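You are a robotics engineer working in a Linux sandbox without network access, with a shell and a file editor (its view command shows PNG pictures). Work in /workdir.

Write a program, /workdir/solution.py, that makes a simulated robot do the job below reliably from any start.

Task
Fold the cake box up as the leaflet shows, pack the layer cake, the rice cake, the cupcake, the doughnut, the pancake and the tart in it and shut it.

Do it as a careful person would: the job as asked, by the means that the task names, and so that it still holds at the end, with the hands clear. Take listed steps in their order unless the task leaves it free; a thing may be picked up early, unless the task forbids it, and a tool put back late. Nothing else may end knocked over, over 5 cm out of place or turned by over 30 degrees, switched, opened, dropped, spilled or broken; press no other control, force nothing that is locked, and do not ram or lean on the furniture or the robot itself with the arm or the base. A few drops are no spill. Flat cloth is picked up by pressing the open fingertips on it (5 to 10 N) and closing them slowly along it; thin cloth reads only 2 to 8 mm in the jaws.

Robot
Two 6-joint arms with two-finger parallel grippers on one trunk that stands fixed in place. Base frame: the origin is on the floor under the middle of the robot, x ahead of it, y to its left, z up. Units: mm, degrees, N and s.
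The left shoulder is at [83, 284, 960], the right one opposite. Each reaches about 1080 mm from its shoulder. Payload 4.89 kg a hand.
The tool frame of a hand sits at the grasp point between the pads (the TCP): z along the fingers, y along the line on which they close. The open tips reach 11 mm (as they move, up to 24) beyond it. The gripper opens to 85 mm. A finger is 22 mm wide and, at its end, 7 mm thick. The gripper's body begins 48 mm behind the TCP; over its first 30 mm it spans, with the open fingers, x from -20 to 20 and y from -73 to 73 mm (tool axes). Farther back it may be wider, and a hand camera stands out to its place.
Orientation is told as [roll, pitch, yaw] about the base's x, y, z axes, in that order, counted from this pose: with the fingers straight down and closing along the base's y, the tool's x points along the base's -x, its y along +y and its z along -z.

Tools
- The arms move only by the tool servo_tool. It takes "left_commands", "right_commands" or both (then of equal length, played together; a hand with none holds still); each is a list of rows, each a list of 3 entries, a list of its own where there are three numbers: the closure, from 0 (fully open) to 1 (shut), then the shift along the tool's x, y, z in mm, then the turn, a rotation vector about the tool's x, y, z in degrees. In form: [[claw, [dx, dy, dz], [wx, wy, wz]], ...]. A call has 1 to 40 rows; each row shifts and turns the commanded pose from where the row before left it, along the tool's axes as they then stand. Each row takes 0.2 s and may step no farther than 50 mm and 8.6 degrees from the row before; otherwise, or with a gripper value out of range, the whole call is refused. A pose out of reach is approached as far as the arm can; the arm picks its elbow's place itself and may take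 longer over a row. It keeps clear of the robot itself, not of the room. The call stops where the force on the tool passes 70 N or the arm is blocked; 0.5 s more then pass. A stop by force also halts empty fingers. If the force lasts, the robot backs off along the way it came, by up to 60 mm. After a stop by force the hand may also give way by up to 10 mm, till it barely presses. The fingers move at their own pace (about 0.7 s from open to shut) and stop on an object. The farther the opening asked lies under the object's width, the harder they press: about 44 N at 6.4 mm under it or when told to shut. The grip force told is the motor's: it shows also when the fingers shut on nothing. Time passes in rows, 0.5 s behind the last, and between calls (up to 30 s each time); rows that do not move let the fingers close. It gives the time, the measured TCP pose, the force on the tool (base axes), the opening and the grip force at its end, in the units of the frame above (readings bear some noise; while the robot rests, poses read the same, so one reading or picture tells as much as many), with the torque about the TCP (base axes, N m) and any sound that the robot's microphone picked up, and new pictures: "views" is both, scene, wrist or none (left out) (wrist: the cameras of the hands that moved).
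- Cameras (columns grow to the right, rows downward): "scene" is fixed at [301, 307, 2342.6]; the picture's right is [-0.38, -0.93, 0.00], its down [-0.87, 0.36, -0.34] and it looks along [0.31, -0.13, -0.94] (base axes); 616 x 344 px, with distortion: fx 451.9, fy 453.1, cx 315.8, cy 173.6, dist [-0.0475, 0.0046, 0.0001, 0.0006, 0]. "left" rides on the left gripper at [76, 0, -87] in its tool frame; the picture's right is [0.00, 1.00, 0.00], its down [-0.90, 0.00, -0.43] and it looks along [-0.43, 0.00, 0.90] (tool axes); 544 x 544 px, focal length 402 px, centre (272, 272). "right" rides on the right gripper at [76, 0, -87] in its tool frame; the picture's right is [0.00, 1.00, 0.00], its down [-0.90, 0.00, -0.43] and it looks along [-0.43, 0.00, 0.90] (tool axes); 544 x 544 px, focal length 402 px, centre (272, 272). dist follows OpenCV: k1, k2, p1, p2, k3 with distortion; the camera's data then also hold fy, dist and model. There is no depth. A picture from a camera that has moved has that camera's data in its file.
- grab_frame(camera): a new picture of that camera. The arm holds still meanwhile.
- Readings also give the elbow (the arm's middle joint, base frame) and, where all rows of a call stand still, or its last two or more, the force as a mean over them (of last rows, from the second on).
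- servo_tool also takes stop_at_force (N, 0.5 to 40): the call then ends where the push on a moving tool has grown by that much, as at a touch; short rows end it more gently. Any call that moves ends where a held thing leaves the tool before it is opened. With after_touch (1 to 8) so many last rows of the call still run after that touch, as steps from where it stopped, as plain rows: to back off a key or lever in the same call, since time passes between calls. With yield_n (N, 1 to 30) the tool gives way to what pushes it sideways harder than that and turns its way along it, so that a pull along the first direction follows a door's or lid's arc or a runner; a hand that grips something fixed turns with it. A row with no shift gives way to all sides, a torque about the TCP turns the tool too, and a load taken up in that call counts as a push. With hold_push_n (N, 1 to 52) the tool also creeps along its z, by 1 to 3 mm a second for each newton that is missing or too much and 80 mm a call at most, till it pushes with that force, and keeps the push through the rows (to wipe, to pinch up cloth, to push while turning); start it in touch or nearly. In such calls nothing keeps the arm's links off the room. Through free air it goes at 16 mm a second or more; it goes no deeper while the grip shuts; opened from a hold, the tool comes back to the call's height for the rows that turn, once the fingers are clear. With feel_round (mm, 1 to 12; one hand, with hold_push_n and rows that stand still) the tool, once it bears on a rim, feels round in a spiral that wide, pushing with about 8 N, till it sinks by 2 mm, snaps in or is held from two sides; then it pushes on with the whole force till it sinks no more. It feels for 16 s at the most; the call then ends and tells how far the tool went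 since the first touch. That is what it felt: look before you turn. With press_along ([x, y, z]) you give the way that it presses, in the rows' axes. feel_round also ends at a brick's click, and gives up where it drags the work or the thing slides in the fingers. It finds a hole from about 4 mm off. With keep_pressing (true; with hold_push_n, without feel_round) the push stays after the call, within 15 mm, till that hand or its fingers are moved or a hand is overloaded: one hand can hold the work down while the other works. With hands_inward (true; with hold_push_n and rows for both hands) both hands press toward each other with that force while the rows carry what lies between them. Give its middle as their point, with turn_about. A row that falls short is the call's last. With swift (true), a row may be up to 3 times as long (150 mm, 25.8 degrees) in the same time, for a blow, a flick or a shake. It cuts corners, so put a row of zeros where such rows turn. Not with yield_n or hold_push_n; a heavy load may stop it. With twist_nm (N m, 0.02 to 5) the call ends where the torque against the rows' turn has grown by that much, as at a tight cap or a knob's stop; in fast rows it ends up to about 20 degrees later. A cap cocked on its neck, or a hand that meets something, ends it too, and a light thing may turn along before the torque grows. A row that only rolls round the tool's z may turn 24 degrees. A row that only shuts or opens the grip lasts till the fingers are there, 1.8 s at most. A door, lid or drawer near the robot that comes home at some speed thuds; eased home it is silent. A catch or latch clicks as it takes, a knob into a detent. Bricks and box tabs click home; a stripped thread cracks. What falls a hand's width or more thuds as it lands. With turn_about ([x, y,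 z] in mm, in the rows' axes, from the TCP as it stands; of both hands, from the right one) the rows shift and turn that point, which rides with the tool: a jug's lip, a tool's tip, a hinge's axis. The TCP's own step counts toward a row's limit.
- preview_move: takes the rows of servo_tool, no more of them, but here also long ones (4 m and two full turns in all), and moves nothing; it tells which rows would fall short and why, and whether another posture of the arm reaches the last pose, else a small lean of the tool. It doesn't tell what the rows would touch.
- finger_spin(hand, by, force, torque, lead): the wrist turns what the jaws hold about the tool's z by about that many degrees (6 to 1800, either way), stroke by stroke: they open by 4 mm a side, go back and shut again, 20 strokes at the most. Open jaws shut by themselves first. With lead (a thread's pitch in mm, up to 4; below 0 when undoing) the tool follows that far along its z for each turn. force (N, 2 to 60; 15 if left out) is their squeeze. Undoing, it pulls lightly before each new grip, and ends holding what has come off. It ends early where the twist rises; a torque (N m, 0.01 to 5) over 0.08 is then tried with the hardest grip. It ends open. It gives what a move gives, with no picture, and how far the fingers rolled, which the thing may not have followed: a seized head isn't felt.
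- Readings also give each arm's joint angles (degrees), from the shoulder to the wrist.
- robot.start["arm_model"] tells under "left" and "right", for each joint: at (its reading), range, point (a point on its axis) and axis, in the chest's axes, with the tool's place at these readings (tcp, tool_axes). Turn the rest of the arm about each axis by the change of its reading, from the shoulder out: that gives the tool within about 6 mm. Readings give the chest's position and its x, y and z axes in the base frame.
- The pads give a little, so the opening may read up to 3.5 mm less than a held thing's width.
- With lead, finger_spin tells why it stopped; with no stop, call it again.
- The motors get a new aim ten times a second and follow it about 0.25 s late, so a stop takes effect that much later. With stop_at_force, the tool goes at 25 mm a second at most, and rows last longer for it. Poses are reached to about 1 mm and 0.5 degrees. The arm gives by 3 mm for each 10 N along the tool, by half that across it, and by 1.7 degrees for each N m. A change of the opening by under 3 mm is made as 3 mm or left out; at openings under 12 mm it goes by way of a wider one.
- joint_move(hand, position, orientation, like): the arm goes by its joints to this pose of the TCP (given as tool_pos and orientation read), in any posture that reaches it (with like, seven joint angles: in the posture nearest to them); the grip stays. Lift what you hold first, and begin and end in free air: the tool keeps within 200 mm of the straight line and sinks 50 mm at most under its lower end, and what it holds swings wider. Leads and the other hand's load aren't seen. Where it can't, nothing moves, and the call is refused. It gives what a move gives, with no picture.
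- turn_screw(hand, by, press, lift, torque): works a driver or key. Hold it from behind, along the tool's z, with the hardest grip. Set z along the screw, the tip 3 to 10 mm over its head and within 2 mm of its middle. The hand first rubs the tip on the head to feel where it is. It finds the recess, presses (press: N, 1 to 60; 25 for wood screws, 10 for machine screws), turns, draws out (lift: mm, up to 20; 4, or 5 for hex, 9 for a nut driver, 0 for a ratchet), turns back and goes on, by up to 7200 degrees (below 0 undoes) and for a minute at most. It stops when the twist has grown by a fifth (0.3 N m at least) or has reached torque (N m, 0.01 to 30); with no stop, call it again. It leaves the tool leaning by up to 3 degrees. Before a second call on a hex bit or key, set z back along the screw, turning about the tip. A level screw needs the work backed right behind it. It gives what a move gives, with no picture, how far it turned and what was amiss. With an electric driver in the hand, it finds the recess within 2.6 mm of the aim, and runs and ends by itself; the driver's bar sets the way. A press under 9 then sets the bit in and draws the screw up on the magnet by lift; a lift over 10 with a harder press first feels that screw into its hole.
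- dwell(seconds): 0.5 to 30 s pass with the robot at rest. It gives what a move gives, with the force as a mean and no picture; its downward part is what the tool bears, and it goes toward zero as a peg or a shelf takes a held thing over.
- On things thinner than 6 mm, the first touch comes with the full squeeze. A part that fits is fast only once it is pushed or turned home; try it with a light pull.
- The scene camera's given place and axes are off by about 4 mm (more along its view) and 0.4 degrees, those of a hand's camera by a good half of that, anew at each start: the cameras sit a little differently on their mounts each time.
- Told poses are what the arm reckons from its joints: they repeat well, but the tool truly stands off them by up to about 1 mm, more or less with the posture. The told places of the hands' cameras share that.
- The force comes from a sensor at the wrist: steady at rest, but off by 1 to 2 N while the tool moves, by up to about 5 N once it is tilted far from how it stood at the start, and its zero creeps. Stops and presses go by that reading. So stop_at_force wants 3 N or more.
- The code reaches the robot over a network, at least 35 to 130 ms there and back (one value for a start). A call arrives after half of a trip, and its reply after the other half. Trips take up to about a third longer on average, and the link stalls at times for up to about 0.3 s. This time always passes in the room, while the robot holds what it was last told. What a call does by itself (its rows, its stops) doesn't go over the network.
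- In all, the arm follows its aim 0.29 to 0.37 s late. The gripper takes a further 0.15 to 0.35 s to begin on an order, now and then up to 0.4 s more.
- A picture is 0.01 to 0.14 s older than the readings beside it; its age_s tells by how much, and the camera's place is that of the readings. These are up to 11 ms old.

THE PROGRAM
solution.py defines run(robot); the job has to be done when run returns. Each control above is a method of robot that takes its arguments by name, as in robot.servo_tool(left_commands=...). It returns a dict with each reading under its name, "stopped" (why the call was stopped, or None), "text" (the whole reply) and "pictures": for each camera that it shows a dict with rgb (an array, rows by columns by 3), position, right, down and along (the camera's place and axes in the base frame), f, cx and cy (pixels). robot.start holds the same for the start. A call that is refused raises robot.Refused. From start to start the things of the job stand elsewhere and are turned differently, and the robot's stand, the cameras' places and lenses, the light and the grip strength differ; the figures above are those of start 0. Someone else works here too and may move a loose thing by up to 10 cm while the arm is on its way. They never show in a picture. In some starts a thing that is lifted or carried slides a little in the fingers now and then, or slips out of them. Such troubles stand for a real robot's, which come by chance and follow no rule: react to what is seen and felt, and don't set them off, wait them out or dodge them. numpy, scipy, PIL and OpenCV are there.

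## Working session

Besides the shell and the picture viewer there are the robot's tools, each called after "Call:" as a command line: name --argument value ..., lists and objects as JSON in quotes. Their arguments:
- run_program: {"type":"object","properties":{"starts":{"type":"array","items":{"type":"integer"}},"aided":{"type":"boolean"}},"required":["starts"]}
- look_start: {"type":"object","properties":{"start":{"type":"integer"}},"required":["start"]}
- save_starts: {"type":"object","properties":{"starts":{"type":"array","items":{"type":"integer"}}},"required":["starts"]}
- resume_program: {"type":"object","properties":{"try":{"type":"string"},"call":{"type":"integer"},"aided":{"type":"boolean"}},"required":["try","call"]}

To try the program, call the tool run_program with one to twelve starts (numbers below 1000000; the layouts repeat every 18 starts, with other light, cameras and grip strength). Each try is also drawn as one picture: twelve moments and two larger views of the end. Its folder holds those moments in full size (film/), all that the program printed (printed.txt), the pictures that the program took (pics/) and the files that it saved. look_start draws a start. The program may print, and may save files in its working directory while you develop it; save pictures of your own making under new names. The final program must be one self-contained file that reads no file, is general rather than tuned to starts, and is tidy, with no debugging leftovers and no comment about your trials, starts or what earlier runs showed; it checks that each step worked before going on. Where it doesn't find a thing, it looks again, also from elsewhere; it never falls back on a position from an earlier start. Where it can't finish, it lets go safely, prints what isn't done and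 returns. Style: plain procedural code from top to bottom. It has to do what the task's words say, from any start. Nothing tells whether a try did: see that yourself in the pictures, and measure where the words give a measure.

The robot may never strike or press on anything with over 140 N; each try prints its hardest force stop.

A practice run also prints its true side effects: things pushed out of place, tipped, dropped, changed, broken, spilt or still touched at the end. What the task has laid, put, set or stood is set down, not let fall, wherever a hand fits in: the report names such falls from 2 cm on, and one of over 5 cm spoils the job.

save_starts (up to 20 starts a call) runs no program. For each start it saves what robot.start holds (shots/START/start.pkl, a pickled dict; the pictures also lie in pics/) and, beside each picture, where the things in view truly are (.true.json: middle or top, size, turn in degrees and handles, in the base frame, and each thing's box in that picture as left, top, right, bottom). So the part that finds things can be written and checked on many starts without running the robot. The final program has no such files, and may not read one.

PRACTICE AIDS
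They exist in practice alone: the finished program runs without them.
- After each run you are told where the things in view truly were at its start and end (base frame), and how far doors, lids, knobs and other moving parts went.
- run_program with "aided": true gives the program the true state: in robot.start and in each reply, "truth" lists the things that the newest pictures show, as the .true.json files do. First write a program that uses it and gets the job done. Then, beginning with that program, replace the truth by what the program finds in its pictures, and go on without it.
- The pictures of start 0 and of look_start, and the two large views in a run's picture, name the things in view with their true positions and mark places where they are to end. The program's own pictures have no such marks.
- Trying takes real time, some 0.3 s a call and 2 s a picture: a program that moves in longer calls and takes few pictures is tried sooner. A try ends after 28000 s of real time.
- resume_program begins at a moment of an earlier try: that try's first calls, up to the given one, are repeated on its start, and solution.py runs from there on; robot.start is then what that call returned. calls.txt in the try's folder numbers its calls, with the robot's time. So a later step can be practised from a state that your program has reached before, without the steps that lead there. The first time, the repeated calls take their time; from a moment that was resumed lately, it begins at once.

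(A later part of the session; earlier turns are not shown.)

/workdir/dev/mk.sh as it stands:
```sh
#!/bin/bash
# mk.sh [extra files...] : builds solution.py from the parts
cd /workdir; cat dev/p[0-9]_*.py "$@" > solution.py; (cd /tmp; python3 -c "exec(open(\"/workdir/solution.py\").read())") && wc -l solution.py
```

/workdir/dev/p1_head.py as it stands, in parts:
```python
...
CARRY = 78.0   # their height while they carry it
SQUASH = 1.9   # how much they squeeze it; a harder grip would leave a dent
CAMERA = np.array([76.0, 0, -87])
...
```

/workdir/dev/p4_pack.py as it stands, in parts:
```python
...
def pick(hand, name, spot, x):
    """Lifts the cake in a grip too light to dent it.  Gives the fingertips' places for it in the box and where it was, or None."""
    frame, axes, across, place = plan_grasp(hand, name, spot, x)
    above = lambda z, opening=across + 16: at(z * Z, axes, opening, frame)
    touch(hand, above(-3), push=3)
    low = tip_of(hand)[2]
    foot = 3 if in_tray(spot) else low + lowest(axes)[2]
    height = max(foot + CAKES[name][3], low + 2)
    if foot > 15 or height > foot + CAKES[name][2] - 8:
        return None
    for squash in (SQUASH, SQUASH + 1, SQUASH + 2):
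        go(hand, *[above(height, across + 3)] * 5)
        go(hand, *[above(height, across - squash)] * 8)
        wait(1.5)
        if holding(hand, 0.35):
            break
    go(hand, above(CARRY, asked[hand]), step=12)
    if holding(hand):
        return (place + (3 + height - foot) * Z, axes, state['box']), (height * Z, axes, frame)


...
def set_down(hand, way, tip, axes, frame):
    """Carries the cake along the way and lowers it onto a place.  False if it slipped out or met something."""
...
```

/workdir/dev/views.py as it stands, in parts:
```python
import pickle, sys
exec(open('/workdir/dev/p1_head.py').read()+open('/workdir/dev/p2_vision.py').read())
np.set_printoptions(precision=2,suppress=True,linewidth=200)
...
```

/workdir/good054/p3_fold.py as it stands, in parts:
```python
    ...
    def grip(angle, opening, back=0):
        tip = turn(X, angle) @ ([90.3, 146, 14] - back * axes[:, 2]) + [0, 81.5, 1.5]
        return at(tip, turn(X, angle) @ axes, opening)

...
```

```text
truly, at the end (base frame, mm): cake box middle [801.0, 7.0, 741.0], turned 158.0 degrees; layer cake middle [927.0, 482.0, 765.0], turned 126.0 degrees; cake box inside top [800.0, 5.0, 743.0], turned 158.0 degrees; rice cake middle [863.0, -355.0, 765.0], turned 153.0 degrees; cupcake middle [852.0, 443.0, 767.0], turned 103.0 degrees; doughnut middle [808.0, -425.0, 760.0], turned 134.0 degrees; pancake middle [777.0, 404.0, 761.0], turned 133.0 degrees; tart middle [751.0, -485.0, 761.0], turned 141.0 degrees; leaf board middle [851.0, 443.0, 745.0], turned 119.0 degrees; leaf board middle [805.0, -421.0, 745.0], turned 142.0 degrees; cake box lid flap middle [689.0, -274.0, 741.0], turned to 0.0 degrees (shut 90.0, open 0.0); cake box left lid wing middle [826.0, -228.0,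 741.0], turned to 0.0 degrees (shut 90.0, open 0.0); market basket middle [1150.0, 470.0, 795.0], turned -95.0 degrees; cake box inner wall middle [860.0, 156.0, 741.0], turned to 0.0 degrees (shut 90.0, open 0.0); cake box lid middle [724.0, -185.0, 741.0], turned to 0.0 degrees (shut 90.0, open 0.0); cake box wall top middle [850.0, 131.0, 741.0], turned to -0.0 degrees (shut 90.0, open 0.0)
truly, parts that move: cake box right lid wing turns from 90 (shut) to 0 (open) degrees: 0 at the start, 0 to 0 on the way, 0 at the end; cake box right back ear turns from 90 (shut) to 0 (open) degrees: 0 at the start, 0 to 0 on the way, 0 at the end; cake box lid flap turns from 90 (shut) to 0 (open) degrees: 0 at the start, 0 to 0 on the way, 0 at the end; cake box lid turns from 90 (shut) to 0 (open) degrees: 0 at the start, 0 to 0 on the way, 0 at the end; cake box back wall turns from 90 (shut) to 0 (open) degrees: -0 at the start, -0 to -0 on the way, -0 at the end; cake box right side turns from 90 (shut) to 0 (open) degrees: 0 at the start, 0 to 0 on the way, 0 at the end; cake box left lid wing turns from 90 (shut) to 0 (open) degrees: 0 at the start, 0 to 0 on the way, 0 at the end; cake box inner wall turns from 90 (shut) to 0 (open) degrees: 0 at the start, 0 to 0 on the way, 0 at the end

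start 17: the program ran to its end; ended at 1418 s after 826 calls; force stops 0; side effects: none; picture: runs/057_start17/film.png
truly, at the start (base frame, mm): cake box middle [831.0, 92.0, 741.0], turned 176.0 degrees; layer cake middle [880.0, 560.0, 765.0], turned 138.0 degrees; cake box inside top [831.0, 90.0, 743.0], turned 176.0 degrees; rice cake middle [865.0, -367.0, 765.0], turned -167.0 degrees; cupcake middle [813.0, 508.0, 767.0], turned 126.0 degrees; doughnut middle [869.0, -452.0, 760.0], turned -179.0 degrees; pancake middle [746.0, 455.0, 761.0], turned 141.0 degrees; tart middle [874.0, -537.0, 761.0], turned -164.0 degrees; cake box right front ear middle [719.0, 208.0, 741.0], turned to -0.0 degrees (shut 90.0, open 0.0); cake box lid flap middle [808.0, -209.0, 741.0], turned to 0.0 degrees (shut 90.0, open 0.0); cake box right lid wing middle [705.0, -108.0, 741.0], turned to 0.0 degrees (shut 90.0, open 0.0); cake box right side middle [711.0, 101.0, 741.0], turned to 0.0 degrees (shut 90.0, open 0.0); cake box inner wall middle [843.0, 251.0, 741.0], turned to 0.0 degrees (shut 90.0, open 0.0); cake box wall top middle [841.0, 225.0, 741.0], turned to -0.0 degrees (shut 90.0, open 0.0); cake box front wall middle [839.0, 197.0, 741.0], turned to -0.0 degrees (shut 90.0, open 0.0); cake box lid middle [815.0, -114.0, 741.0], turned to 0.0 degrees (shut 90.0, open 0.0)
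truly, at the end (base frame, mm): cake box middle [831.0, 92.0, 741.0], turned 176.0 degrees; layer cake middle [879.0, 561.0, 765.0], turned 138.0 degrees; cake box inside top [831.0, 90.0, 743.0], turned 176.0 degrees; rice cake middle [869.0, -368.0, 765.0], turned -166.0 degrees; cupcake middle [813.0, 508.0, 767.0], turned 115.0 degrees; doughnut middle [869.0, -452.0, 760.0], turned -175.0 degrees; pancake middle [745.0, 456.0, 761.0], turned 145.0 degrees; tart middle [879.0, -536.0, 761.0], turned -170.0 degrees; leaf board middle [813.0, 508.0, 745.0], turned 131.0 degrees; leaf board middle [876.0, -454.0, 745.0], turned -173.0 degrees; cake box inner wall middle [843.0, 251.0, 741.0], turned to 0.0 degrees (shut 90.0, open 0.0); cake box wall top middle [841.0, 225.0, 741.0], turned to -0.0 degrees (shut 90.0, open 0.0); cake box front wall middle [839.0, 197.0, 741.0], turned to -0.0 degrees (shut 90.0, open 0.0); cake box right front ear middle [719.0, 208.0, 741.0], turned to -0.0 degrees (shut 90.0, open 0.0); market basket middle [1150.0, 470.0, 795.0], turned -95.0 degrees; cake box lid flap middle [808.0, -209.0, 741.0], turned to 0.0 degrees (shut 90.0, open 0.0)
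truly, parts that move: cake box right front ear turns from 90 (shut) to 0 (open) degrees: -0 at the start, -0 to -0 on the way, -0 at the end; cake box lid flap turns from 90 (shut) to 0 (open) degrees: 0 at the start, 0 to 0 on the way, 0 at the end; cake box right lid wing turns from 90 (shut) to 0 (open) degrees: 0 at the start, 0 to 0 on the way, 0 at the end; cake box right side turns from 90 (shut) to 0 (open) degrees: 0 at the start, 0 to 0 on the way, 0 at the end; cake box inner wall turns from 90 (shut) to 0 (open) degrees: 0 at the start, 0 to 0 on the way, 0 at the end; cake box wall top turns from 90 (shut) to 0 (open) degrees: -0 at the start, -0 to -0 on the way, -0 at the end; cake box front wall turns from 90 (shut) to 0 (open) degrees: -0 at the start, -0 to -0 on the way, -0 at the end; cake box lid turns from 90 (shut) to 0 (open) degrees: 0 at the start, 0 to 0 on the way, 0 at the end

start 13: the program ran to its end; ended at 1318 s after 801 calls; force stops 0; side effects: none; picture: runs/057_start13/film.png
truly, at the start (base frame, mm): cake box middle [810.0, -118.0, 741.0], turned 175.0 degrees; layer cake middle [727.0, 442.0, 765.0], turned -142.0 degrees; cake box inside top [810.0, -119.0, 743.0], turned 175.0 degrees; rice cake middle [1038.0, -536.0, 765.0], turned 120.0 degrees; cupcake middle [768.0, 367.0, 767.0], turned -154.0 degrees; doughnut middle [959.0, -566.0, 760.0], turned 108.0 degrees; pancake middle [808.0, 292.0, 761.0], turned -139.0 degrees; tart middle [879.0, -596.0, 761.0], turned 123.0 degrees; cake box right lid wing middle [681.0, -316.0, 741.0], turned to 0.0 degrees (shut 90.0, open 0.0); cake box right back ear middle [680.0, -211.0, 741.0], turned to 0.0 degrees (shut 90.0, open 0.0); leaf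 board middle [768.0, 367.0, 745.0], turned -149.0 degrees; cake box lid flap middle [782.0, -419.0, 741.0], turned to 0.0 degrees (shut 90.0, open 0.0); cake box lid middle [791.0, -323.0, 741.0], turned to 0.0 degrees (shut 90.0, open 0.0); cake box back wall middle [800.0, -223.0, 741.0], turned to -0.0 degrees (shut 90.0, open 0.0); cake box right side middle [690.0, -107.0, 741.0], turned to 0.0 degrees (shut 90.0, open 0.0); cake box right front ear middle [700.0, 0.0, 741.0], turned to -0.0 degrees (shut 90.0, open 0.0)
truly, at the end (base frame, mm): cake box middle [810.0, -118.0, 741.0], turned 175.0 degrees; layer cake middle [730.0, 445.0, 765.0], turned -138.0 degrees; cake box inside top [810.0, -119.0, 743.0], turned 175.0 degrees; rice cake middle [1038.0, -536.0, 765.0], turned 120.0 degrees; cupcake middle [769.0, 368.0, 767.0], turned -169.0 degrees; doughnut middle [960.0, -568.0, 760.0], turned 112.0 degrees; pancake middle [806.0, 293.0, 761.0], turned -135.0 degrees; tart middle [880.0, -596.0, 761.0], turned 120.0 degrees; leaf board middle [767.0, 367.0, 745.0], turned -149.0 degrees; leaf board middle [959.0, -566.0, 745.0], turned 113.0 degrees; cake box lid flap middle [782.0, -419.0, 741.0], turned to 0.0 degrees (shut 90.0, open 0.0); cake box left lid wing middle [901.0, -336.0, 741.0], turned to 0.0 degrees (shut 90.0, open 0.0); cake box lid middle [791.0, -323.0, 741.0], turned to 0.0 degrees (shut 90.0, open 0.0); cake box inner wall middle [825.0, 42.0, 741.0], turned to 0.0 degrees (shut 90.0, open 0.0); cake box right lid wing middle [681.0, -316.0, 741.0], turned to 0.0 degrees (shut 90.0, open 0.0); cake box wall top middle [822.0, 15.0, 741.0], turned to -0.0 degrees (shut 90.0, open 0.0)
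truly, parts that move: cake box right lid wing turns from 90 (shut) to 0 (open) degrees: 0 at the start, 0 to 0 on the way, 0 at the end; cake box right back ear turns from 90 (shut) to 0 (open) degrees: 0 at the start, 0 to 0 on the way, 0 at the end; cake box lid flap turns from 90 (shut) to 0 (open) degrees: 0 at the start, 0 to 0 on the way, 0 at the end; cake box lid turns from 90 (shut) to 0 (open) degrees: 0 at the start, 0 to 0 on the way, 0 at the end; cake box back wall turns from 90 (shut) to 0 (open) degrees: -0 at the start, -0 to -0 on the way, -0 at the end; cake box right side turns from 90 (shut) to 0 (open) degrees: 0 at the start, 0 to 0 on the way, 0 at the end; cake box right front ear turns from 90 (shut) to 0 (open) degrees: -0 at the start, -0 to -0 on the way, -0 at the end; cake box inner wall turns from 90 (shut) to 0 (open) degrees: 0 at the start, 0 to 0 on the way, 0 at the end
```

```bash
cd /workdir; python3 - <<'E'
import glob,collections,numpy as np
broken={('0','panca'),('7','layer'),('11','layer'),('14','layer'),('14','rice')}
rows=[];ends=[]
for f in sorted(glob.glob('runs/057*/grip.txt')):
    s=f.split('start')[1].split('/')[0]
    L=[l.split() for l in open(f)]
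    for i,p in enumerate(L):
        if p[0]=='END':
            ends.append((p[1],float(p[2]),s,int(p[3]),p[4],p[5],p[6],p[7],(s,p[1]) in broken,[' '.join(q[2:]) for q in L[i-5:i-2]]))
        else: rows.append((p[0],float(p[1]),int(p[3]),int(p[4]),int(p[5]),float(p[6]),int(p[7]),float(p[8]),float(p[9]),float(p[10]),s))
for e in sorted(ends):
    print(*e[:8],'BROKEN' if e[8] else '', e[9] if e[4]=='True' or e[8] else '')
def tab(key):
    d=collections.defaultdict(list)
    for r in rows: d[key(r)].append(r)
    for k in sorted(d): print('  ',k,len(d[k]),'stop %.3f'%np.mean([r[6] for r in d[k]]),'weak %.3f'%np.mean([r[9]<0.3 for r in d[k]]),'gap %.2f+-%.2f'%(np.mean([r[7] for r in d[k]]),np.std([r[7] for r in d[k]])))
for n,k in (('sq',lambda r:r[1]),('name',lambda r:(r[0],r[4])),('off',lambda r:r[2]),('twist',lambda r:r[3]),('pre',lambda r:r[5] if r[5]>2.5 else 0)):
    print(n);tab(k)
E
```

```text
cupca 1.0 1 60 False 0 -1.7 0.78  
cupca 1.0 13 60 False 0 -1.6 0.37  
cupca 1.0 14 39 True 0 -3.6 1.35  ['34 1 1 1 2.2 0 -0.4 0.2 0.30', '35 1 1 0 8.0 0 -0.4 0.2 0.07', '36 1 0 1 8.0 0 -0.7 0.1 0.03']
cupca 1.0 15 60 False 0 -2.4 1.42  
cupca 1.0 9 60 False 1 2.8 0.62  
cupca 1.4 0 45 True 0 -2.8 1.02  ['40 0 1 1 8.0 0 -1.3 0.2 0.30', '41 0 0 1 8.0 0 -1.7 0.1 0.17', '42 1 0 1 1.8 0 -1.7 0.0 0.07']
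cupca 1.4 10 60 False 0 -2.0 0.63  
cupca 1.4 11 60 False 0 -1.3 0.50  
cupca 1.9 12 60 False 0 -1.7 0.37  
cupca 1.9 17 51 True 1 -3.2 0.52  ['46 1 0 0 8.0 0 -1.9 0.1 0.47', '47 1 0 1 8.0 0 -1.9 0.0 0.13', '48 1 0 1 8.0 0 -1.9 0.0 0.07']
cupca 1.9 4 60 False 1 -1.6 0.35  
cupca 1.9 7 60 False 0 -3.6 1.08  
dough 1.0 11 34 True 0 -3.4 1.38  ['29 1 1 1 3.0 0 -0.8 0.5 0.50', '30 0 0 1 3.0 0 -0.8 0.0 0.00', '31 1 0 1 3.0 0 -0.8 0.1 0.03']
dough 1.0 12 60 False 0 -3.4 1.35  
dough 1.0 17 60 False 1 -2.2 0.93  
dough 1.0 7 60 False 0 -3.4 1.02  
dough 1.4 1 60 False 1 -2.4 0.43  
dough 1.4 15 60 False 0 -2.8 1.15  
dough 1.4 4 60 False 0 -1.1 0.97  
dough 1.9 0 60 False 0 -1.7 0.48  
dough 1.9 10 35 True 0 -3.2 0.17  ['30 1 0 0 3.0 0 -1.5 0.6 0.60', '31 1 0 0 3.0 0 -1.5 0.2 0.17', '32 0 1 0 8.0 0 -1.5 0.0 0.07']
dough 1.9 13 60 False 1 -1.9 1.28  
dough 1.9 14 60 False 0 -3.4 1.03  
dough 1.9 9 60 False 0 -1.9 0.82  
layer 1.0 13 60 False 0 -2.0 0.78  
layer 1.0 14 31 True 1 -2.6 0.10 BROKEN ['26 0 1 1 2.2 0 -0.7 0.1 0.40', '27 1 0 1 3.0 0 -0.7 0.3 0.07', '28 0 0 0 2.2 0 -0.7 0.0 0.07']
layer 1.0 4 60 False 0 -2.0 1.08  
layer 1.0 7 17 True 0 -3.2 0.05 BROKEN ['12 1 1 0 3.0 0 -1.3 0.6 0.60', '13 1 0 1 2.2 0 -1.3 0.1 0.00', '14 0 1 1 8.0 0 -1.3 0.1 0.00']
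layer 1.0 9 60 False 0 -1.5 0.80  
layer 1.4 0 5 True 0 -2.7 0.50  ['0 1 1 0 1.8 0 -1.2 1.2 1.20', '1 0 0 1 3.0 1 -0.9 0.1 0.07', '2 1 0 1 8.0 0 -1.2 0.1 0.03']
layer 1.4 1 60 False 0 -2.0 0.80  
layer 1.4 11 54 True 0 -3.2 0.97 BROKEN ['49 0 0 1 1.8 0 -1.2 0.5 0.50', '50 0 0 0 3.0 0 -1.2 0.0 0.10', '51 0 0 0 3.0 0 -1.2 0.1 0.10']
layer 1.4 17 13 True 0 -2.5 1.05  ['8 0 1 0 1.8 0 -0.8 0.4 0.40', '9 1 1 1 8.0 0 -0.8 0.0 0.07', '10 1 0 0 1.8 0 -0.8 0.0 0.07']
layer 1.9 10 60 False 0 -2.1 0.70  
layer 1.9 12 16 True 0 -2.3 1.02  ['11 1 1 0 8.0 0 -1.5 0.4 0.40', '12 1 0 0 3.0 0 -1.5 0.0 0.10', '13 1 0 0 3.0 0 -1.5 0.0 0.03']
layer 1.9 15 30 True 0 -2.4 0.85  ['25 0 1 1 1.3 0 -1.5 0.2 0.77', '26 1 0 0 8.0 0 -1.5 0.0 0.07', '27 0 0 0 3.0 0 -1.5 0.1 0.07']
panca 1.0 10 60 False 0 -3.1 2.33  
panca 1.0 11 16 True 0 -3.2 1.18  ['11 0 0 1 3.0 0 -1.6 0.1 0.53', '12 1 0 0 3.0 0 -1.6 0.1 0.07', '13 0 0 1 3.0 0 -1.6 0.1 0.03']
panca 1.0 12 60 False 0 -1.9 1.22  
panca 1.4 15 53 True 0 -2.8 0.77  ['48 0 1 0 1.8 0 -1.3 1.0 1.00', '49 0 1 1 3.0 1 -1.3 0.0 0.10', '50 0 1 1 3.0 0 -1.3 0.1 0.10']
panca 1.9 0 13 True 0 -3.4 0.47 BROKEN ['8 0 0 0 3.0 0 -1.6 1.1 1.10', '9 0 0 1 8.0 1 -1.6 0.1 0.10', '10 1 0 1 1.3 0 -1.6 0.0 0.10']
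panca 1.9 1 60 False 0 -1.9 0.55  
panca 1.9 13 25 True 0 -2.8 0.43  ['20 0 1 1 3.0 0 -1.6 0.4 0.40', '21 0 0 0 1.3 0 -1.6 0.0 0.03', '22 1 1 0 1.3 0 -1.6 0.1 0.07']
panca 1.9 14 39 True 0 -2.5 0.53  ['34 0 1 1 8.0 0 -1.5 0.1 0.30', '35 1 0 0 8.0 0 -1.5 0.0 0.07', '36 0 0 0 8.0 0 -1.5 0.1 0.07']
panca 1.9 17 7 True 0 -3.2 0.80  ['2 0 0 1 3.0 0 -1.7 0.6 0.60', '3 0 0 0 8.0 0 -1.7 0.0 0.03', '4 1 0 0 8.0 0 -1.7 0.0 0.07']
panca 1.9 4 60 False 0 -2.1 0.78  
panca 1.9 7 10 True 0 -2.3 0.25  ['5 1 1 1 3.0 0 -1.5 0.6 0.60', '6 0 0 0 8.0 0 -1.5 0.1 0.03', '7 1 0 1 3.0 0 -1.5 0.0 0.10']
panca 1.9 9 7 True 0 -2.7 0.57  ['2 1 1 1 8.0 0 -2.0 0.2 0.33', '3 0 0 0 3.0 0 -2.0 0.1 0.13', '4 1 1 1 3.0 0 -2.0 0.2 0.13']
rice 1.0 0 60 True 0 -3.0 0.85  ['55 0 1 0 2.2 0 -0.9 0.7 0.70', '56 1 1 1 2.2 1 -0.2 0.1 0.00', '57 0 1 1 8.0 0 -1.2 0.1 0.10']
rice 1.0 1 43 True 0 -2.3 0.92  ['38 0 1 1 8.0 0 -0.9 0.5 0.50', '39 0 0 1 3.0 0 -1.2 0.0 0.07', '40 1 0 1 2.2 0 -1.2 0.1 0.03']
rice 1.0 15 60 False 0 -2.7 1.43  
rice 1.0 17 60 False 1 -2.1 1.00  
rice 1.4 10 52 True 0 -2.9 1.07  ['47 1 1 1 1.8 0 -1.2 0.2 0.63', '48 0 1 0 8.0 0 -1.2 0.0 0.03', '49 1 0 0 8.0 0 -1.2 0.0 0.03']
rice 1.4 12 42 True 0 -2.3 0.95  ['37 1 1 1 1.8 0 -1.2 0.8 0.80', '38 1 0 0 3.0 0 -1.2 0.2 0.03', '39 1 0 1 1.8 0 -1.2 0.1 0.03']
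rice 1.4 14 60 False 0 -1.7 0.63 BROKEN ['55 0 1 1 8.0 0 -1.7 0.1 0.03', '56 1 0 0 3.0 0 -1.7 0.1 0.00', '57 0 1 1 8.0 0 -1.4 0.7 0.70']
rice 1.4 4 60 False 0 -1.6 1.18  
rice 1.4 7 60 False 0 -1.7 0.73  
rice 1.4 9 60 False 0 -1.5 0.98  
rice 1.9 11 11 True 0 -2.8 0.07  ['6 0 1 0 3.0 0 -1.7 0.1 0.30', '7 1 1 1 8.0 0 -1.7 0.1 0.07', '8 0 1 0 3.0 0 -1.7 0.0 0.03']
tart 1.0 0 60 False 0 -1.5 0.73  
tart 1.0 10 51 True 1 -2.8 0.83  ['46 0 0 1 8.0 0 -0.9 0.4 0.40', '47 1 0 1 8.0 0 -0.9 0.0 0.07', '48 0 0 0 3.0 0 -0.9 0.1 0.03']
tart 1.0 4 55 True 0 -2.4 0.95  ['50 1 0 1 8.0 0 -1.2 1.1 1.10', '51 1 1 1 8.0 0 -0.4 0.0 0.03', '52 1 0 1 2.2 0 -0.4 0.1 0.07']
tart 1.4 12 60 False 0 -1.6 0.98  
tart 1.4 13 30 True 0 -2.8 0.58  ['25 1 0 0 1.8 0 -1.6 0.7 0.70', '26 1 0 1 8.0 0 -1.2 0.0 0.10', '27 1 0 0 3.0 0 -1.2 0.0 0.13']
tart 1.4 14 60 False 0 -1.8 0.88  
tart 1.4 17 60 False 1 -1.6 0.55  
tart 1.4 7 60 False 0 -1.4 0.05  
tart 1.4 9 60 False 0 -1.7 0.73  
tart 1.9 11 60 False 0 -2.0 1.07  
tart 1.9 15 60 False 0 -2.0 0.10  
sq
   1.0 1246 stop 0.030 weak 0.132 gap -0.89+-0.73
   1.4 1194 stop 0.087 weak 0.142 gap -1.33+-0.87
   1.9 964 stop 0.094 weak 0.167 gap -1.72+-1.08
name
   ('cupca', 0) 338 stop 0.098 weak 0.130 gap -1.41+-0.87
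   ('cupca', 1) 337 stop 0.113 weak 0.220 gap -1.25+-1.25
   ('dough', 0) 330 stop 0.100 weak 0.076 gap -1.33+-1.19
   ('dough', 1) 339 stop 0.062 weak 0.062 gap -1.25+-1.00
   ('layer', 0) 240 stop 0.054 weak 0.237 gap -1.17+-0.91
   ('layer', 1) 226 stop 0.027 weak 0.261 gap -1.33+-0.74
   ('panca', 0) 207 stop 0.029 weak 0.184 gap -1.45+-0.60
   ('panca', 1) 203 stop 0.030 weak 0.163 gap -1.33+-0.87
   ('rice', 0) 275 stop 0.095 weak 0.113 gap -1.10+-1.14
   ('rice', 1) 293 stop 0.092 weak 0.116 gap -1.16+-0.92
   ('tart', 0) 302 stop 0.040 weak 0.109 gap -1.30+-0.63
   ('tart', 1) 314 stop 0.035 weak 0.150 gap -1.28+-0.73
off
   0 1734 stop 0.074 weak 0.144 gap -1.30+-0.96
   1 1670 stop 0.062 weak 0.148 gap -1.25+-0.93
twist
   0 1670 stop 0.062 weak 0.192 gap -1.20+-0.98
   1 1734 stop 0.074 weak 0.101 gap -1.35+-0.91
pre
   0 1105 stop 0.069 weak 0.136 gap -1.27+-0.94
   3.0 1188 stop 0.075 weak 0.160 gap -1.29+-0.94
   8.0 1111 stop 0.060 weak 0.140 gap -1.27+-0.96
```

```bash
cd /workdir; for d in runs/04[89]* runs/05[0146]*; do [ -f $d/trace.txt ] && echo $d picks $(grep -c "^pick" $d/trace.txt) sdF $(grep -c "^set_down.*False" $d/trace.txt) thud $(grep -c "thud" $d/trace.txt) seen $(grep -c "^  seen" $d/trace.txt) hold $(grep -c "^hold " $d/trace.txt) loc $(grep -c "^locate" $d/trace.txt); done
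```

```text
runs/048_start0 picks 6 sdF 0 thud 0 seen 12 hold 0 loc 8
runs/049_start13 picks 0 sdF 0 thud 0 seen 0 hold 0 loc 0
runs/049_start2 picks 3 sdF 0 thud 0 seen 8 hold 5 loc 13
runs/049_start6 picks 10 sdF 0 thud 2 seen 20 hold 5 loc 20
runs/049_start8 picks 6 sdF 0 thud 0 seen 12 hold 5 loc 19
runs/050_start2 picks 0 sdF 0 thud 0 seen 0 hold 0 loc 0
runs/050_start6 picks 0 sdF 0 thud 0 seen 0 hold 0 loc 0
runs/051_start10 picks 9 sdF 0 thud 0 seen 27 hold 5 loc 20
runs/051_start12 picks 6 sdF 0 thud 0 seen 18 hold 5 loc 16
runs/051_start13 picks 6 sdF 0 thud 0 seen 19 hold 5 loc 17
runs/051_start2 picks 6 sdF 0 thud 0 seen 20 hold 5 loc 17
runs/051_start7 picks 6 sdF 0 thud 0 seen 20 hold 6 loc 18
runs/051_start8 picks 10 sdF 2 thud 0 seen 30 hold 5 loc 21
runs/054_start18 picks 6 sdF 0 thud 0 seen 18 hold 5 loc 17
runs/054_start19 picks 7 sdF 0 thud 0 seen 22 hold 5 loc 18
runs/054_start21 picks 8 sdF 1 thud 0 seen 25 hold 5 loc 19
runs/054_start22 picks 6 sdF 0 thud 0 seen 18 hold 6 loc 18
runs/054_start23 picks 7 sdF 0 thud 0 seen 21 hold 5 loc 18
runs/054_start27 picks 6 sdF 0 thud 0 seen 18 hold 5 loc 17
runs/054_start6 picks 6 sdF 0 thud 0 seen 19 hold 6 loc 18
runs/054_start8 picks 6 sdF 0 thud 0 seen 18 hold 5 loc 17
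runs/056_start0 picks 6 sdF 0 thud 0 seen 18 hold 5 loc 17
runs/056_start1 picks 6 sdF 0 thud 0 seen 18 hold 5 loc 17
runs/056_start11 picks 6 sdF 0 thud 0 seen 19 hold 5 loc 18
runs/056_start14 picks 6 sdF 0 thud 0 seen 18 hold 5 loc 17
runs/056_start15 picks 6 sdF 0 thud 0 seen 18 hold 5 loc 17
runs/056_start16 picks 6 sdF 0 thud 0 seen 18 hold 5 loc 17
runs/056_start17 picks 6 sdF 0 thud 0 seen 19 hold 5 loc 17
runs/056_start9 picks 6 sdF 0 thud 0 seen 21 hold 6 loc 18
```

```bash
cd /workdir; for d in 054_start19 054_start21 054_start23; do echo == $d; awk '/^pick/{p=1} p' runs/$d/trace.txt | grep -v "^holding\|^locate" | cut -c1-150 | sed 's/  */ /g' | head -42 | grep -B4 -A12 -E "False|None" | head -30; done; echo; grep -A3 -B3 "^hold " runs/056_start9/trace.txt | cut -c1-110 | grep -E "^hold|^locate"; grep "seen" runs/056_start9/trace.txt | cut -c1-90
```

```text
== 054_start19
 seen layer [650.9 -93.5 0. ] err[-1.1 -0.5] yaw0 0.95
pack_cake #225 layer cake true(array([ 1.1, 0.5, 18. ]), 0, 0.0)
 seen rice [797.5 317. 72. ] err[-0.5 -1. ] yaw-1 0.95
 seen rice [796.5 313. 72. ] err[-1.5 -5. ] yaw-1 0.68
pick #240 rice cake L None gap32.0 sq0.1
 seen rice None 0.55
 seen rice [795.5 317. 69. ] err[-0.5 -1. ] yaw-2 0.95
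 seen rice [794.5 313. 69. ] err[-1.5 -5. ] yaw-2 0.72
pick #256 rice cake L (array([-53., 35., 15.]), np.float64(22.1)) gap32.4 sq1.2
set_down #261 True [-52.4 34.8 15.1]
 seen rice [652.1 -27.3 177. ] err[-0.9 0.7] yaw-3 0.95
pack_cake #268 rice cake true(array([ 0.9, -0.7, 18. ]), 0, 0.0)
 seen cupca [ 791.5 -462. 0. ] err[-0.5 -1. ] yaw53 0.92
 seen cupca [ 789.5 -462. 0. ] err[-2.5 -1. ] yaw53 0.82
pick #278 cupcake F (array([ -4., -27., 11.]), np.float64(17.6)) gap40.0 sq0.8
set_down #282 True [ -4.8 -26.3 11. ]
 seen cupca [699.9 -88.5 0. ] err[-0.1 0.5] yaw48 0.93
pack_cake #289 cupcake true(array([ 0.1, -0.5, 20. ]), 0, 48.0)
--
set_down #322 True [ 48.8 -34.1 5.4]
 seen panca [752.1 -95.4 177. ] err[-0.9 1.6] yaw-2 0.88
pack_cake #329 pancake true(array([ 0.9, -1.6, 14. ]), 0, 1.0)
 seen tart [965.5 297. 0. ] err[-1.5 1. ] yaw-70 0.82
 seen tart None 0.55
 seen tart [965.5 297. 0. ] err[-1.5 1. ] yaw-70 0.83
pick #343 tart L (array([53., 30., 8.]), np.float64(15.2)) gap42.1 sq1.0
set_down #349 True [53.8 29.5 7.5]
 seen tart [758.8 -34.3 0. ] err[-1.2 0.7] yaw-76 0.71
pack_cake #356 tart true(array([ 1.2, -0.7, 14. ]), 0, -76.0)
tip_lid_o #366 bw=91 fw=89 iw=85 lbe=94 l=65 rbe=97 rfe=90 wt=94
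== 054_start21
pick #231 layer cake F (array([-53., -31., 15.]), np.float64(21.9)) gap32.0 sq1.0
set_down #237 False [ -29. -186.9 78. ]
 seen layer None 0.55
 seen layer [ 731. -320. 162.] err[-2. 1.] yaw1 0.96
 seen layer [ 728. -318. 162.] err[-5. 3.] yaw1 0.86
pick #263 layer cake F None gap31.6 sq0.0
 seen layer None 0.55
 seen layer [ 713. -311. 156.] err[-2. 0.] yaw0 0.96
 seen layer [ 710. -309. 156.] err[-5. 2.] yaw0 0.86
pick #279 layer cake F (array([-53., -31., 15.]), np.float64(11.8)) gap32.0 sq0.9
set_down #282 True [-52.6 -30. 14.6]
 seen layer [659.7 -76.7 3. ] err[0.7 0.3] yaw2 0.96
pack_cake #289 layer cake true(array([-0.7, -0.3, 18. ]), 0, 179.0)
 seen rice [963. 576. 138.] err[0. 1.] yaw-1 0.96
 seen rice None 0.55
 seen rice [963. 576. 138.] err[0. 1.] yaw-1 0.95
pick #303 rice cake L (array([-53., 35., 15.]), np.float64(22.5)) gap32.5 sq0.9
set_down #306 True [-54.2 36. 14.4]
 seen rice [654.1 -10.7 3. ] err[0.1 0.3] yaw2 0.97
pack_cake #313 rice cake true(array([-0.1, -0.3, 18. ]), 0, -1.0)
 seen cupca [ 829. -376. 0.] err[1. 0.] yaw39 0.92
 seen cupca [ 830. -376. 0.] err[2. 0.] yaw39 0.91
pick #331 cupcake F (array([ -4., -27., 11.]), np.float64(17.8)) gap40.0 sq0.5
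set_down #337 True [ -3.8 -27.4 11.4]
 seen cupca [705.6 -72.7 0. ] err[1.6 0.3] yaw43 0.92
pack_cake #344 cupcake true(array([-1.6, -0.3, 20. ]), 0, -137.0)
 seen dough [917. 503. 0.] err[-1. 1.] yaw29 0.95
== 054_start23
 seen cupca [704.5 -18. 0. ] err[0.5 0. ] yaw-70 0.93
pack_cake #295 cupcake true(array([-0.5, -0. , 20. ]), 0, 70.0)
 seen dough [ 890.1 -446. 0. ] err[0.1 0. ] yaw-82 0.93
 seen dough [ 890.1 -445. 0. ] err[0.1 1. ] yaw-82 0.89
pick #313 doughnut F None gap44.5 sq0.0
 seen dough None 0.55
 seen dough [ 889.1 -455. 0. ] err[1.1 0. ] yaw-75 0.94
 seen dough [ 889.1 -454. 0. ] err[1.1 1. ] yaw-75 0.86
pick #330 doughnut F (array([ 0. , -24.9, 5.5]), np.float64(12.5)) gap44.8 sq0.9
set_down #333 True [ 0.7 -24.8 5.6]
 seen dough [705.2 -83.6 0. ] err[0.2 0.4] yaw-78 0.85
pack_cake #340 doughnut true(array([-0.2, -0.4, 13. ]), 0, -102.0)
 seen panca [732.1 357. 75. ] err[-0.9 0. ] yaw-1 0.93
 seen panca [733.1 358. 75. ] err[0.1 1. ] yaw-1 0.92
pick #351 pancake L (array([49. , 37. , 5.5]), np.float64(11.8)) gap28.5 sq1.0
set_down #356 True [49.8 37. 4.7]
 seen panca [756.9 -22.4 0. ] err[ 0.9 -0.4] yaw-1 0.88
pack_cake #363 pancake true(array([-0.9, 0.4, 14. ]), 0, 1.0)

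locate #23 flat [800.8  -7.7  21.6] err[-0.2 -0.7 -0.4] 0.99 
locate #31 flat [639.9 -45.8   0.2] err[-0.1 -0.8  0.2] 0.93 
locate #34 flat [640.2 -46.    0.3] err[ 0.2 -1.   0.3] 0.93 
hold #38 L shift[ 0.8 -1.2  0. ] 0.88
locate #71 walled [641.4 -38.1  -0. ] err[-0.6 -1.1 -0. ] 0.92 lfe=85 rbe=-20 rfe=89 rs=80
hold #75 F shift[1.  0.8 0.1] 0.98
locate #90 walled [642.  -44.2  -0.1] err[-1.  -1.2 -0.1] 0.94 lfe=85 rbe=88 rfe=89 rs=82
hold #94 L shift[ 0.3 -0.6 -0.1] 0.81
locate #122 lid [644.6 -40.2  -0.7] err[ 0.6 -0.2  0.3] 0.95 fw=52 iw=52 lfe=86 rbe=88 rfe=89 rs=89 wt=57
hold #126 L shift[-1.1 -2.4 -0.3] 0.35
locate #149 locked [647.1 -40.8  -1.2] err[ 0.1 -0.8 -0.2] 0.98 fw=89 iw=86 lfe=90 rbe=88 rfe=90 rs=90 wt=94
hold #153 F shift[0.5 0.7 0. ] 0.97
locate #176 tray [646.6 -46.6  -1.4] err[-1.4 -0.6 -0.4] 0.88 fw=89 iw=86 rfe=90 wt=94
hold #180 F shift[ 1.4  1.5 -0. ] 0.99
  seen layer [ 927.1 -482.    54. ] err[-0.9 -1. ] yaw0 0.96
  seen layer [ 927.1 -481.    54. ] err[-0.9  0. ] yaw0 0.93
  seen layer [651.8 -80.8   0. ] err[-1.2 -0.8] yaw0 0.95
  seen rice  [859.1 359.   30. ] err[-0.9  0. ] yaw-1 0.95
  seen rice  [856.1 357.   30. ] err[-3.9 -2. ] yaw-1 0.88
  seen rice  [652.9 -16.3   0. ] err[-0.1 -0.3] yaw0 0.95
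  seen cupca [ 851.1 -444.     0. ] err[ 0.1 -1. ] yaw-66 0.92
  seen cupca [ 849.1 -443.     0. ] err[-1.9  0. ] yaw-66 0.83
  seen cupca [700.7 -77.9   0. ] err[-0.3 -0.9] yaw-68 0.93
  seen dough [802.1 424.    0. ] err[-1.9  0. ] yaw-43 0.93
  seen dough [802.1 422.    0. ] err[-1.9 -2. ] yaw-43 0.57
  seen dough [705.9 -11.1   0. ] err[-1.1  1.9] yaw-42 0.89
  seen panca [ 775.1 -406.    51. ] err[ 0.1 -1. ] yaw0 0.95
  seen panca None 0.55
  seen panca [ 814.1 -420.    51. ] err[0.1 0. ] yaw1 0.95
  seen panca [ 814.1 -420.    51. ] err[0.1 0. ] yaw1 0.95
  seen panca [755.4 -84.2   0. ] err[0.4 0.8] yaw0 0.89
  seen tart [747.1 488.    0. ] err[-0.9  0. ] yaw-28 0.80
  seen tart None 0.55
  seen tart [747.1 487.    0. ] err[-0.9 -1. ] yaw-28 0.81
  seen tart [759.4 -21.5   0. ] err[-0.6 -0.5] yaw-22 0.71
```

```bash
cd /workdir; python3 - <<'E'
p='dev/p1_head.py'; s=open(p).read()
s=s.replace("SQUASH = 1.9   # how much they squeeze it; a harder grip would leave a dent","SQUASH = 1.6   # how much they squeeze it at first; a hard grip would leave a dent")
open(p,'w').write(s)
p='dev/p4_pack.py'; s=open(p).read()
s=s.replace("for squash in (SQUASH, SQUASH + 1, SQUASH + 2):","for squash in SQUASH + 0.8 * np.arange(4):")
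open(p,'w').write(s)
E
dev/mk.sh dev/debug.py
```

```text
1196 solution.py
```

Call:
run_program --starts '[38,39,40,41,42,43,44,46,48,49,62,56]' --aided true

```text
start 38: the program ran to its end; ended at 802 s after 371 calls; force stops 0; side effects: none; picture: runs/058_start38/film.png
truly, at the start (base frame, mm): cake box middle [838.0, 115.0, 741.0], turned 154.0 degrees; layer cake middle [810.0, 428.0, 765.0], turned -34.0 degrees; cake box inside top [837.0, 114.0, 743.0], turned 154.0 degrees; rice cake middle [746.0, -427.0, 765.0], turned -20.0 degrees; cupcake middle [868.0, 490.0, 767.0], turned -46.0 degrees; doughnut middle [788.0, -353.0, 760.0], turned -32.0 degrees; pancake middle [927.0, 552.0, 761.0], turned -31.0 degrees; tart middle [829.0, -278.0, 761.0], turned -17.0 degrees; cake box lid flap middle [706.0, -157.0, 741.0], turned to 0.0 degrees (shut 90.0, open 0.0); cake box right lid wing middle [647.0, -25.0, 741.0], turned to 0.0 degrees (shut 90.0, open 0.0); cake box lid middle [748.0, -70.0, 741.0], turned to 0.0 degrees (shut 90.0, open 0.0); cake box right side middle [729.0, 168.0, 741.0], turned to 0.0 degrees (shut 90.0, open 0.0); cake box right front ear middle [777.0, 264.0, 741.0], turned to -0.0 degrees (shut 90.0, open 0.0); cake box right back ear middle [684.0, 73.0, 741.0], turned to 0.0 degrees (shut 90.0, open 0.0); leaf board middle [788.0, -353.0, 745.0], turned -27.0 degrees; cake box left lid wing middle [846.0, -122.0, 741.0], turned to 0.0 degrees (shut 90.0, open 0.0)
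truly, at the end (base frame, mm): cake box inside top [758.0, 101.0, 743.0], turned -180.0 degrees; cake box lid middle [758.0, 96.0, 786.0], turned to 94.7 degrees (shut 90.0, open 0.0); cake box back wall middle [758.0, 20.0, 766.0], turned to 87.7 degrees (shut 90.0, open 0.0); cake box wall top middle [757.0, 181.0, 789.0], turned to 94.3 degrees (shut 90.0, open 0.0); cake box right back ear middle [688.0, 25.0, 765.0], turned to 90.9 degrees (shut 90.0, open 0.0); cake box right lid wing middle [669.0, 98.0, 768.0], turned to 99.8 degrees (shut 90.0, open 0.0); cake box left lid wing middle [847.0, 99.0, 768.0], turned to 99.2 degrees (shut 90.0, open 0.0); cake box right side middle [661.0, 102.0, 766.0], turned to 89.9 degrees (shut 90.0, open 0.0); cake box left side middle [854.0, 103.0, 766.0], turned to 89.8 degrees (shut 90.0, open 0.0); cake box lid flap middle [757.0, 173.0, 763.0], turned to 85.0 degrees (shut 90.0, open 0.0); cake box inner wall middle [757.0, 177.0, 765.0], turned to 84.8 degrees (shut 90.0, open 0.0); cake box front wall middle [757.0, 185.0, 766.0], turned to 89.4 degrees (shut 90.0, open 0.0); cake box right front ear middle [690.0, 181.0, 766.0], turned to 89.6 degrees (shut 90.0, open 0.0); leaf board middle [792.0, -356.0, 745.0], turned -29.0 degrees; box leaflet middle [1161.0, 19.0, 873.0], turned -100.0 degrees
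truly, parts that move: cake box lid flap turns from 90 (shut) to 0 (open) degrees: 0 at the start, 0 to 104 on the way, 85 at the end; cake box right lid wing turns from 90 (shut) to 0 (open) degrees: 0 at the start, 0 to 170.2 on the way, 99.8 at the end; cake box lid turns from 90 (shut) to 0 (open) degrees: 0 at the start, -1.2 to 94.7 on the way, 94.7 at the end; cake box right side turns from 90 (shut) to 0 (open) degrees: 0 at the start, -0.2 to 150 on the way, 89.9 at the end; cake box right front ear turns from 90 (shut) to 0 (open) degrees: -0 at the start, -42.2 to 158.9 on the way, 89.6 at the end; cake box right back ear turns from 90 (shut) to 0 (open) degrees: 0 at the start, -42.1 to 158.8 on the way, 90.9 at the end; cake box left lid wing turns from 90 (shut) to 0 (open) degrees: 0 at the start, 0 to 169.1 on the way, 99.2 at the end; cake box back wall turns from 90 (shut) to 0 (open) degrees: -0 at the start, -0 to 90.7 on the way, 87.7 at the end
The box is folded, packed and shut.

start 39: the program ran to its end; ended at 686 s after 341 calls; force stops 0; side effects: none; picture: runs/058_start39/film.png
truly, at the start (base frame, mm): cake box middle [738.0, -48.0, 741.0], turned 176.0 degrees; layer cake middle [772.0, 440.0, 765.0], turned -129.0 degrees; cake box inside top [738.0, -50.0, 743.0], turned 176.0 degrees; rice cake middle [963.0, -575.0, 765.0], turned 41.0 degrees; cupcake middle [828.0, 376.0, 767.0], turned -141.0 degrees; doughnut middle [918.0, -502.0, 760.0], turned 29.0 degrees; pancake middle [885.0, 312.0, 761.0], turned -126.0 degrees; tart middle [874.0, -430.0, 761.0], turned 44.0 degrees; cake box lid flap middle [717.0, -349.0, 741.0], turned to 0.0 degrees (shut 90.0, open 0.0); cake box right front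 ear middle [625.0, 68.0, 741.0], turned to -0.0 degrees (shut 90.0, open 0.0); cake box right lid wing middle [614.0, -249.0, 741.0], turned to 0.0 degrees (shut 90.0, open 0.0); cake box inner wall middle [749.0, 112.0, 741.0], turned to 0.0 degrees (shut 90.0, open 0.0); cake box lid middle [724.0, -254.0, 741.0], turned to 0.0 degrees (shut 90.0, open 0.0); cake box wall top middle [747.0, 85.0, 741.0], turned to -0.0 degrees (shut 90.0, open 0.0); cake box front wall middle [745.0, 58.0, 741.0], turned to -0.0 degrees (shut 90.0, open 0.0); cake box left lid wing middle [834.0, -264.0, 741.0], turned to 0.0 degrees (shut 90.0, open 0.0)
truly, at the end (base frame, mm): cake box middle [707.0, 50.0, 741.0], turned 179.0 degrees; layer cake middle [653.0, 82.0, 758.0], turned 179.0 degrees; cake box inside top [707.0, 49.0, 743.0], turned 179.0 degrees; rice cake middle [963.0, -575.0, 765.0], turned 41.0 degrees; cupcake middle [828.0, 376.0, 767.0], turned -141.0 degrees; doughnut middle [918.0, -502.0, 760.0], turned 29.0 degrees; pancake middle [885.0, 312.0, 761.0], turned -126.0 degrees; tart middle [874.0, -430.0, 761.0], turned 44.0 degrees; cake box lid flap middle [703.0, -197.0, 877.0], turned to 48.8 degrees (shut 90.0, open 0.0); cake box right lid wing middle [615.0, -123.0, 830.0], turned to 99.6 degrees (shut 90.0, open 0.0); cake box lid middle [704.0, -133.0, 814.0], turned to -1.3 degrees (shut 90.0, open 0.0); cake box left lid wing middle [793.0, -126.0, 830.0], turned to 99.2 degrees (shut 90.0, open 0.0); cake box wall top middle [708.0, 129.0, 789.0], turned to 93.1 degrees (shut 90.0, open 0.0); cake box inner wall middle [708.0, 125.0, 766.0], turned to 86.0 degrees (shut 90.0, open 0.0); cake box front wall middle [708.0, 132.0, 766.0], turned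 to 89.4 degrees (shut 90.0, open 0.0); cake box right side middle [610.0, 52.0, 766.0], turned to 89.8 degrees (shut 90.0, open 0.0)
truly, parts that move: cake box lid flap turns from 90 (shut) to 0 (open) degrees: 0 at the start, 0 to 94.3 on the way, 48.8 at the end; cake box right front ear turns from 90 (shut) to 0 (open) degrees: -0 at the start, -37.8 to 157.6 on the way, 89.6 at the end; cake box right lid wing turns from 90 (shut) to 0 (open) degrees: 0 at the start, 0 to 169.7 on the way, 99.6 at the end; cake box inner wall turns from 90 (shut) to 0 (open) degrees: 0 at the start, 0 to 109.3 on the way, 86 at the end; cake box lid turns from 90 (shut) to 0 (open) degrees: 0 at the start, -1.3 to 0.1 on the way, -1.3 at the end; cake box wall top turns from 90 (shut) to 0 (open) degrees: -0 at the start, -0 to 98.1 on the way, 93.1 at the end; cake box front wall turns from 90 (shut) to 0 (open) degrees: -0 at the start, -0 to 90.5 on the way, 89.4 at the end; cake box left lid wing turns from 90 (shut) to 0 (open) degrees: 0 at the start, 0 to 169.2 on the way, 99.2 at the end
Stopped: the rice cake would not go into the box. Not done: packing the cakes, shutting the box.

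start 40: the program ran to its end; ended at 846 s after 395 calls; force stops 0; side effects: none; picture: runs/058_start40/film.png
truly, at the start (base frame, mm): cake box middle [738.0, 53.0, 741.0], turned 171.0 degrees; cake box inside top [737.0, 51.0, 743.0], turned 171.0 degrees; rice cake middle [827.0, -518.0, 765.0], turned 7.0 degrees; cupcake middle [807.0, 494.0, 767.0], turned -145.0 degrees; doughnut middle [831.0, -433.0, 760.0], turned -5.0 degrees; pancake middle [858.0, 426.0, 761.0], turned -130.0 degrees; tart middle [834.0, -348.0, 761.0], turned 10.0 degrees; cake box right front ear middle [635.0, 177.0, 741.0], turned to -0.0 degrees (shut 90.0, open 0.0); cake box right side middle [619.0, 71.0, 741.0], turned to 0.0 degrees (shut 90.0, open 0.0); cake box inner wall middle [763.0, 211.0, 741.0], turned to -0.0 degrees (shut 90.0, open 0.0); cake box wall top middle [758.0, 184.0, 741.0], turned to -0.0 degrees (shut 90.0, open 0.0); cake box lid flap middle [690.0, -246.0, 741.0], turned to 0.0 degrees (shut 90.0, open 0.0); cake box front wall middle [754.0, 157.0, 741.0], turned to -0.0 degrees (shut 90.0, open 0.0); cake box lid middle [705.0, -151.0, 741.0], turned to -0.0 degrees (shut 90.0, open 0.0); cake box right lid wing middle [596.0, -137.0, 741.0], turned to 0.0 degrees (shut 90.0, open 0.0); cake box right back ear middle [602.0, -33.0, 741.0], turned to 0.0 degrees (shut 90.0, open 0.0)
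truly, at the end (base frame, mm): cake box middle [706.0, 70.0, 741.0], turned -180.0 degrees; cake box inside top [706.0, 69.0, 743.0], turned -180.0 degrees; cake box lid middle [706.0, 63.0, 787.0], turned to 94.2 degrees (shut 90.0, open 0.0); cake box back wall middle [707.0, -12.0, 766.0], turned to 87.6 degrees (shut 90.0, open 0.0); cake box wall top middle [706.0, 149.0, 789.0], turned to 91.7 degrees (shut 90.0, open 0.0); cake box right back ear middle [637.0, -9.0, 766.0], turned to 89.4 degrees (shut 90.0, open 0.0); cake box right lid wing middle [617.0, 65.0, 769.0], turned to 98.8 degrees (shut 90.0, open 0.0); cake box left lid wing middle [796.0, 67.0, 769.0], turned to 98.6 degrees (shut 90.0, open 0.0); cake box right side middle [610.0, 70.0, 766.0], turned to 89.5 degrees (shut 90.0, open 0.0); cake box left side middle [803.0, 71.0, 766.0], turned to 89.5 degrees (shut 90.0, open 0.0); cake box lid flap middle [706.0, 141.0, 765.0], turned to 85.5 degrees (shut 90.0, open 0.0); cake box inner wall middle [706.0, 145.0, 766.0], turned to 87.4 degrees (shut 90.0, open 0.0); cake box front wall middle [706.0, 152.0, 766.0], turned to 89.4 degrees (shut 90.0, open 0.0); cake box right front ear middle [638.0, 148.0, 766.0], turned to 89.6 degrees (shut 90.0, open 0.0); leaf board middle [831.0, -433.0, 745.0], turned 0.0 degrees; box leaflet middle [1106.0, 69.0, 873.0], turned -82.0 degrees
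truly, parts that move: cake box right front ear turns from 90 (shut) to 0 (open) degrees: -0 at the start, -32.5 to 159.5 on the way, 89.6 at the end; cake box right side turns from 90 (shut) to 0 (open) degrees: 0 at the start, -0.3 to 147.7 on the way, 89.5 at the end; cake box inner wall turns from 90 (shut) to 0 (open) degrees: -0 at the start, -0 to 108.9 on the way, 87.4 at the end; cake box wall top turns from 90 (shut) to 0 (open) degrees: -0 at the start, -0 to 98 on the way, 91.7 at the end; cake box lid flap turns from 90 (shut) to 0 (open) degrees: 0 at the start, 0 to 103.8 on the way, 85.5 at the end; cake box front wall turns from 90 (shut) to 0 (open) degrees: -0 at the start, -0 to 90.5 on the way, 89.4 at the end; cake box lid turns from 90 (shut) to 0 (open) degrees: -0 at the start, -1.3 to 94.2 on the way, 94.2 at the end; cake box right lid wing turns from 90 (shut) to 0 (open) degrees: 0 at the start, 0 to 168.7 on the way, 98.8 at the end
The box is folded, packed and shut.

start 41: the program ran to its end; ended at 796 s after 377 calls; force stops 0; side effects: none; picture: runs/058_start41/film.png
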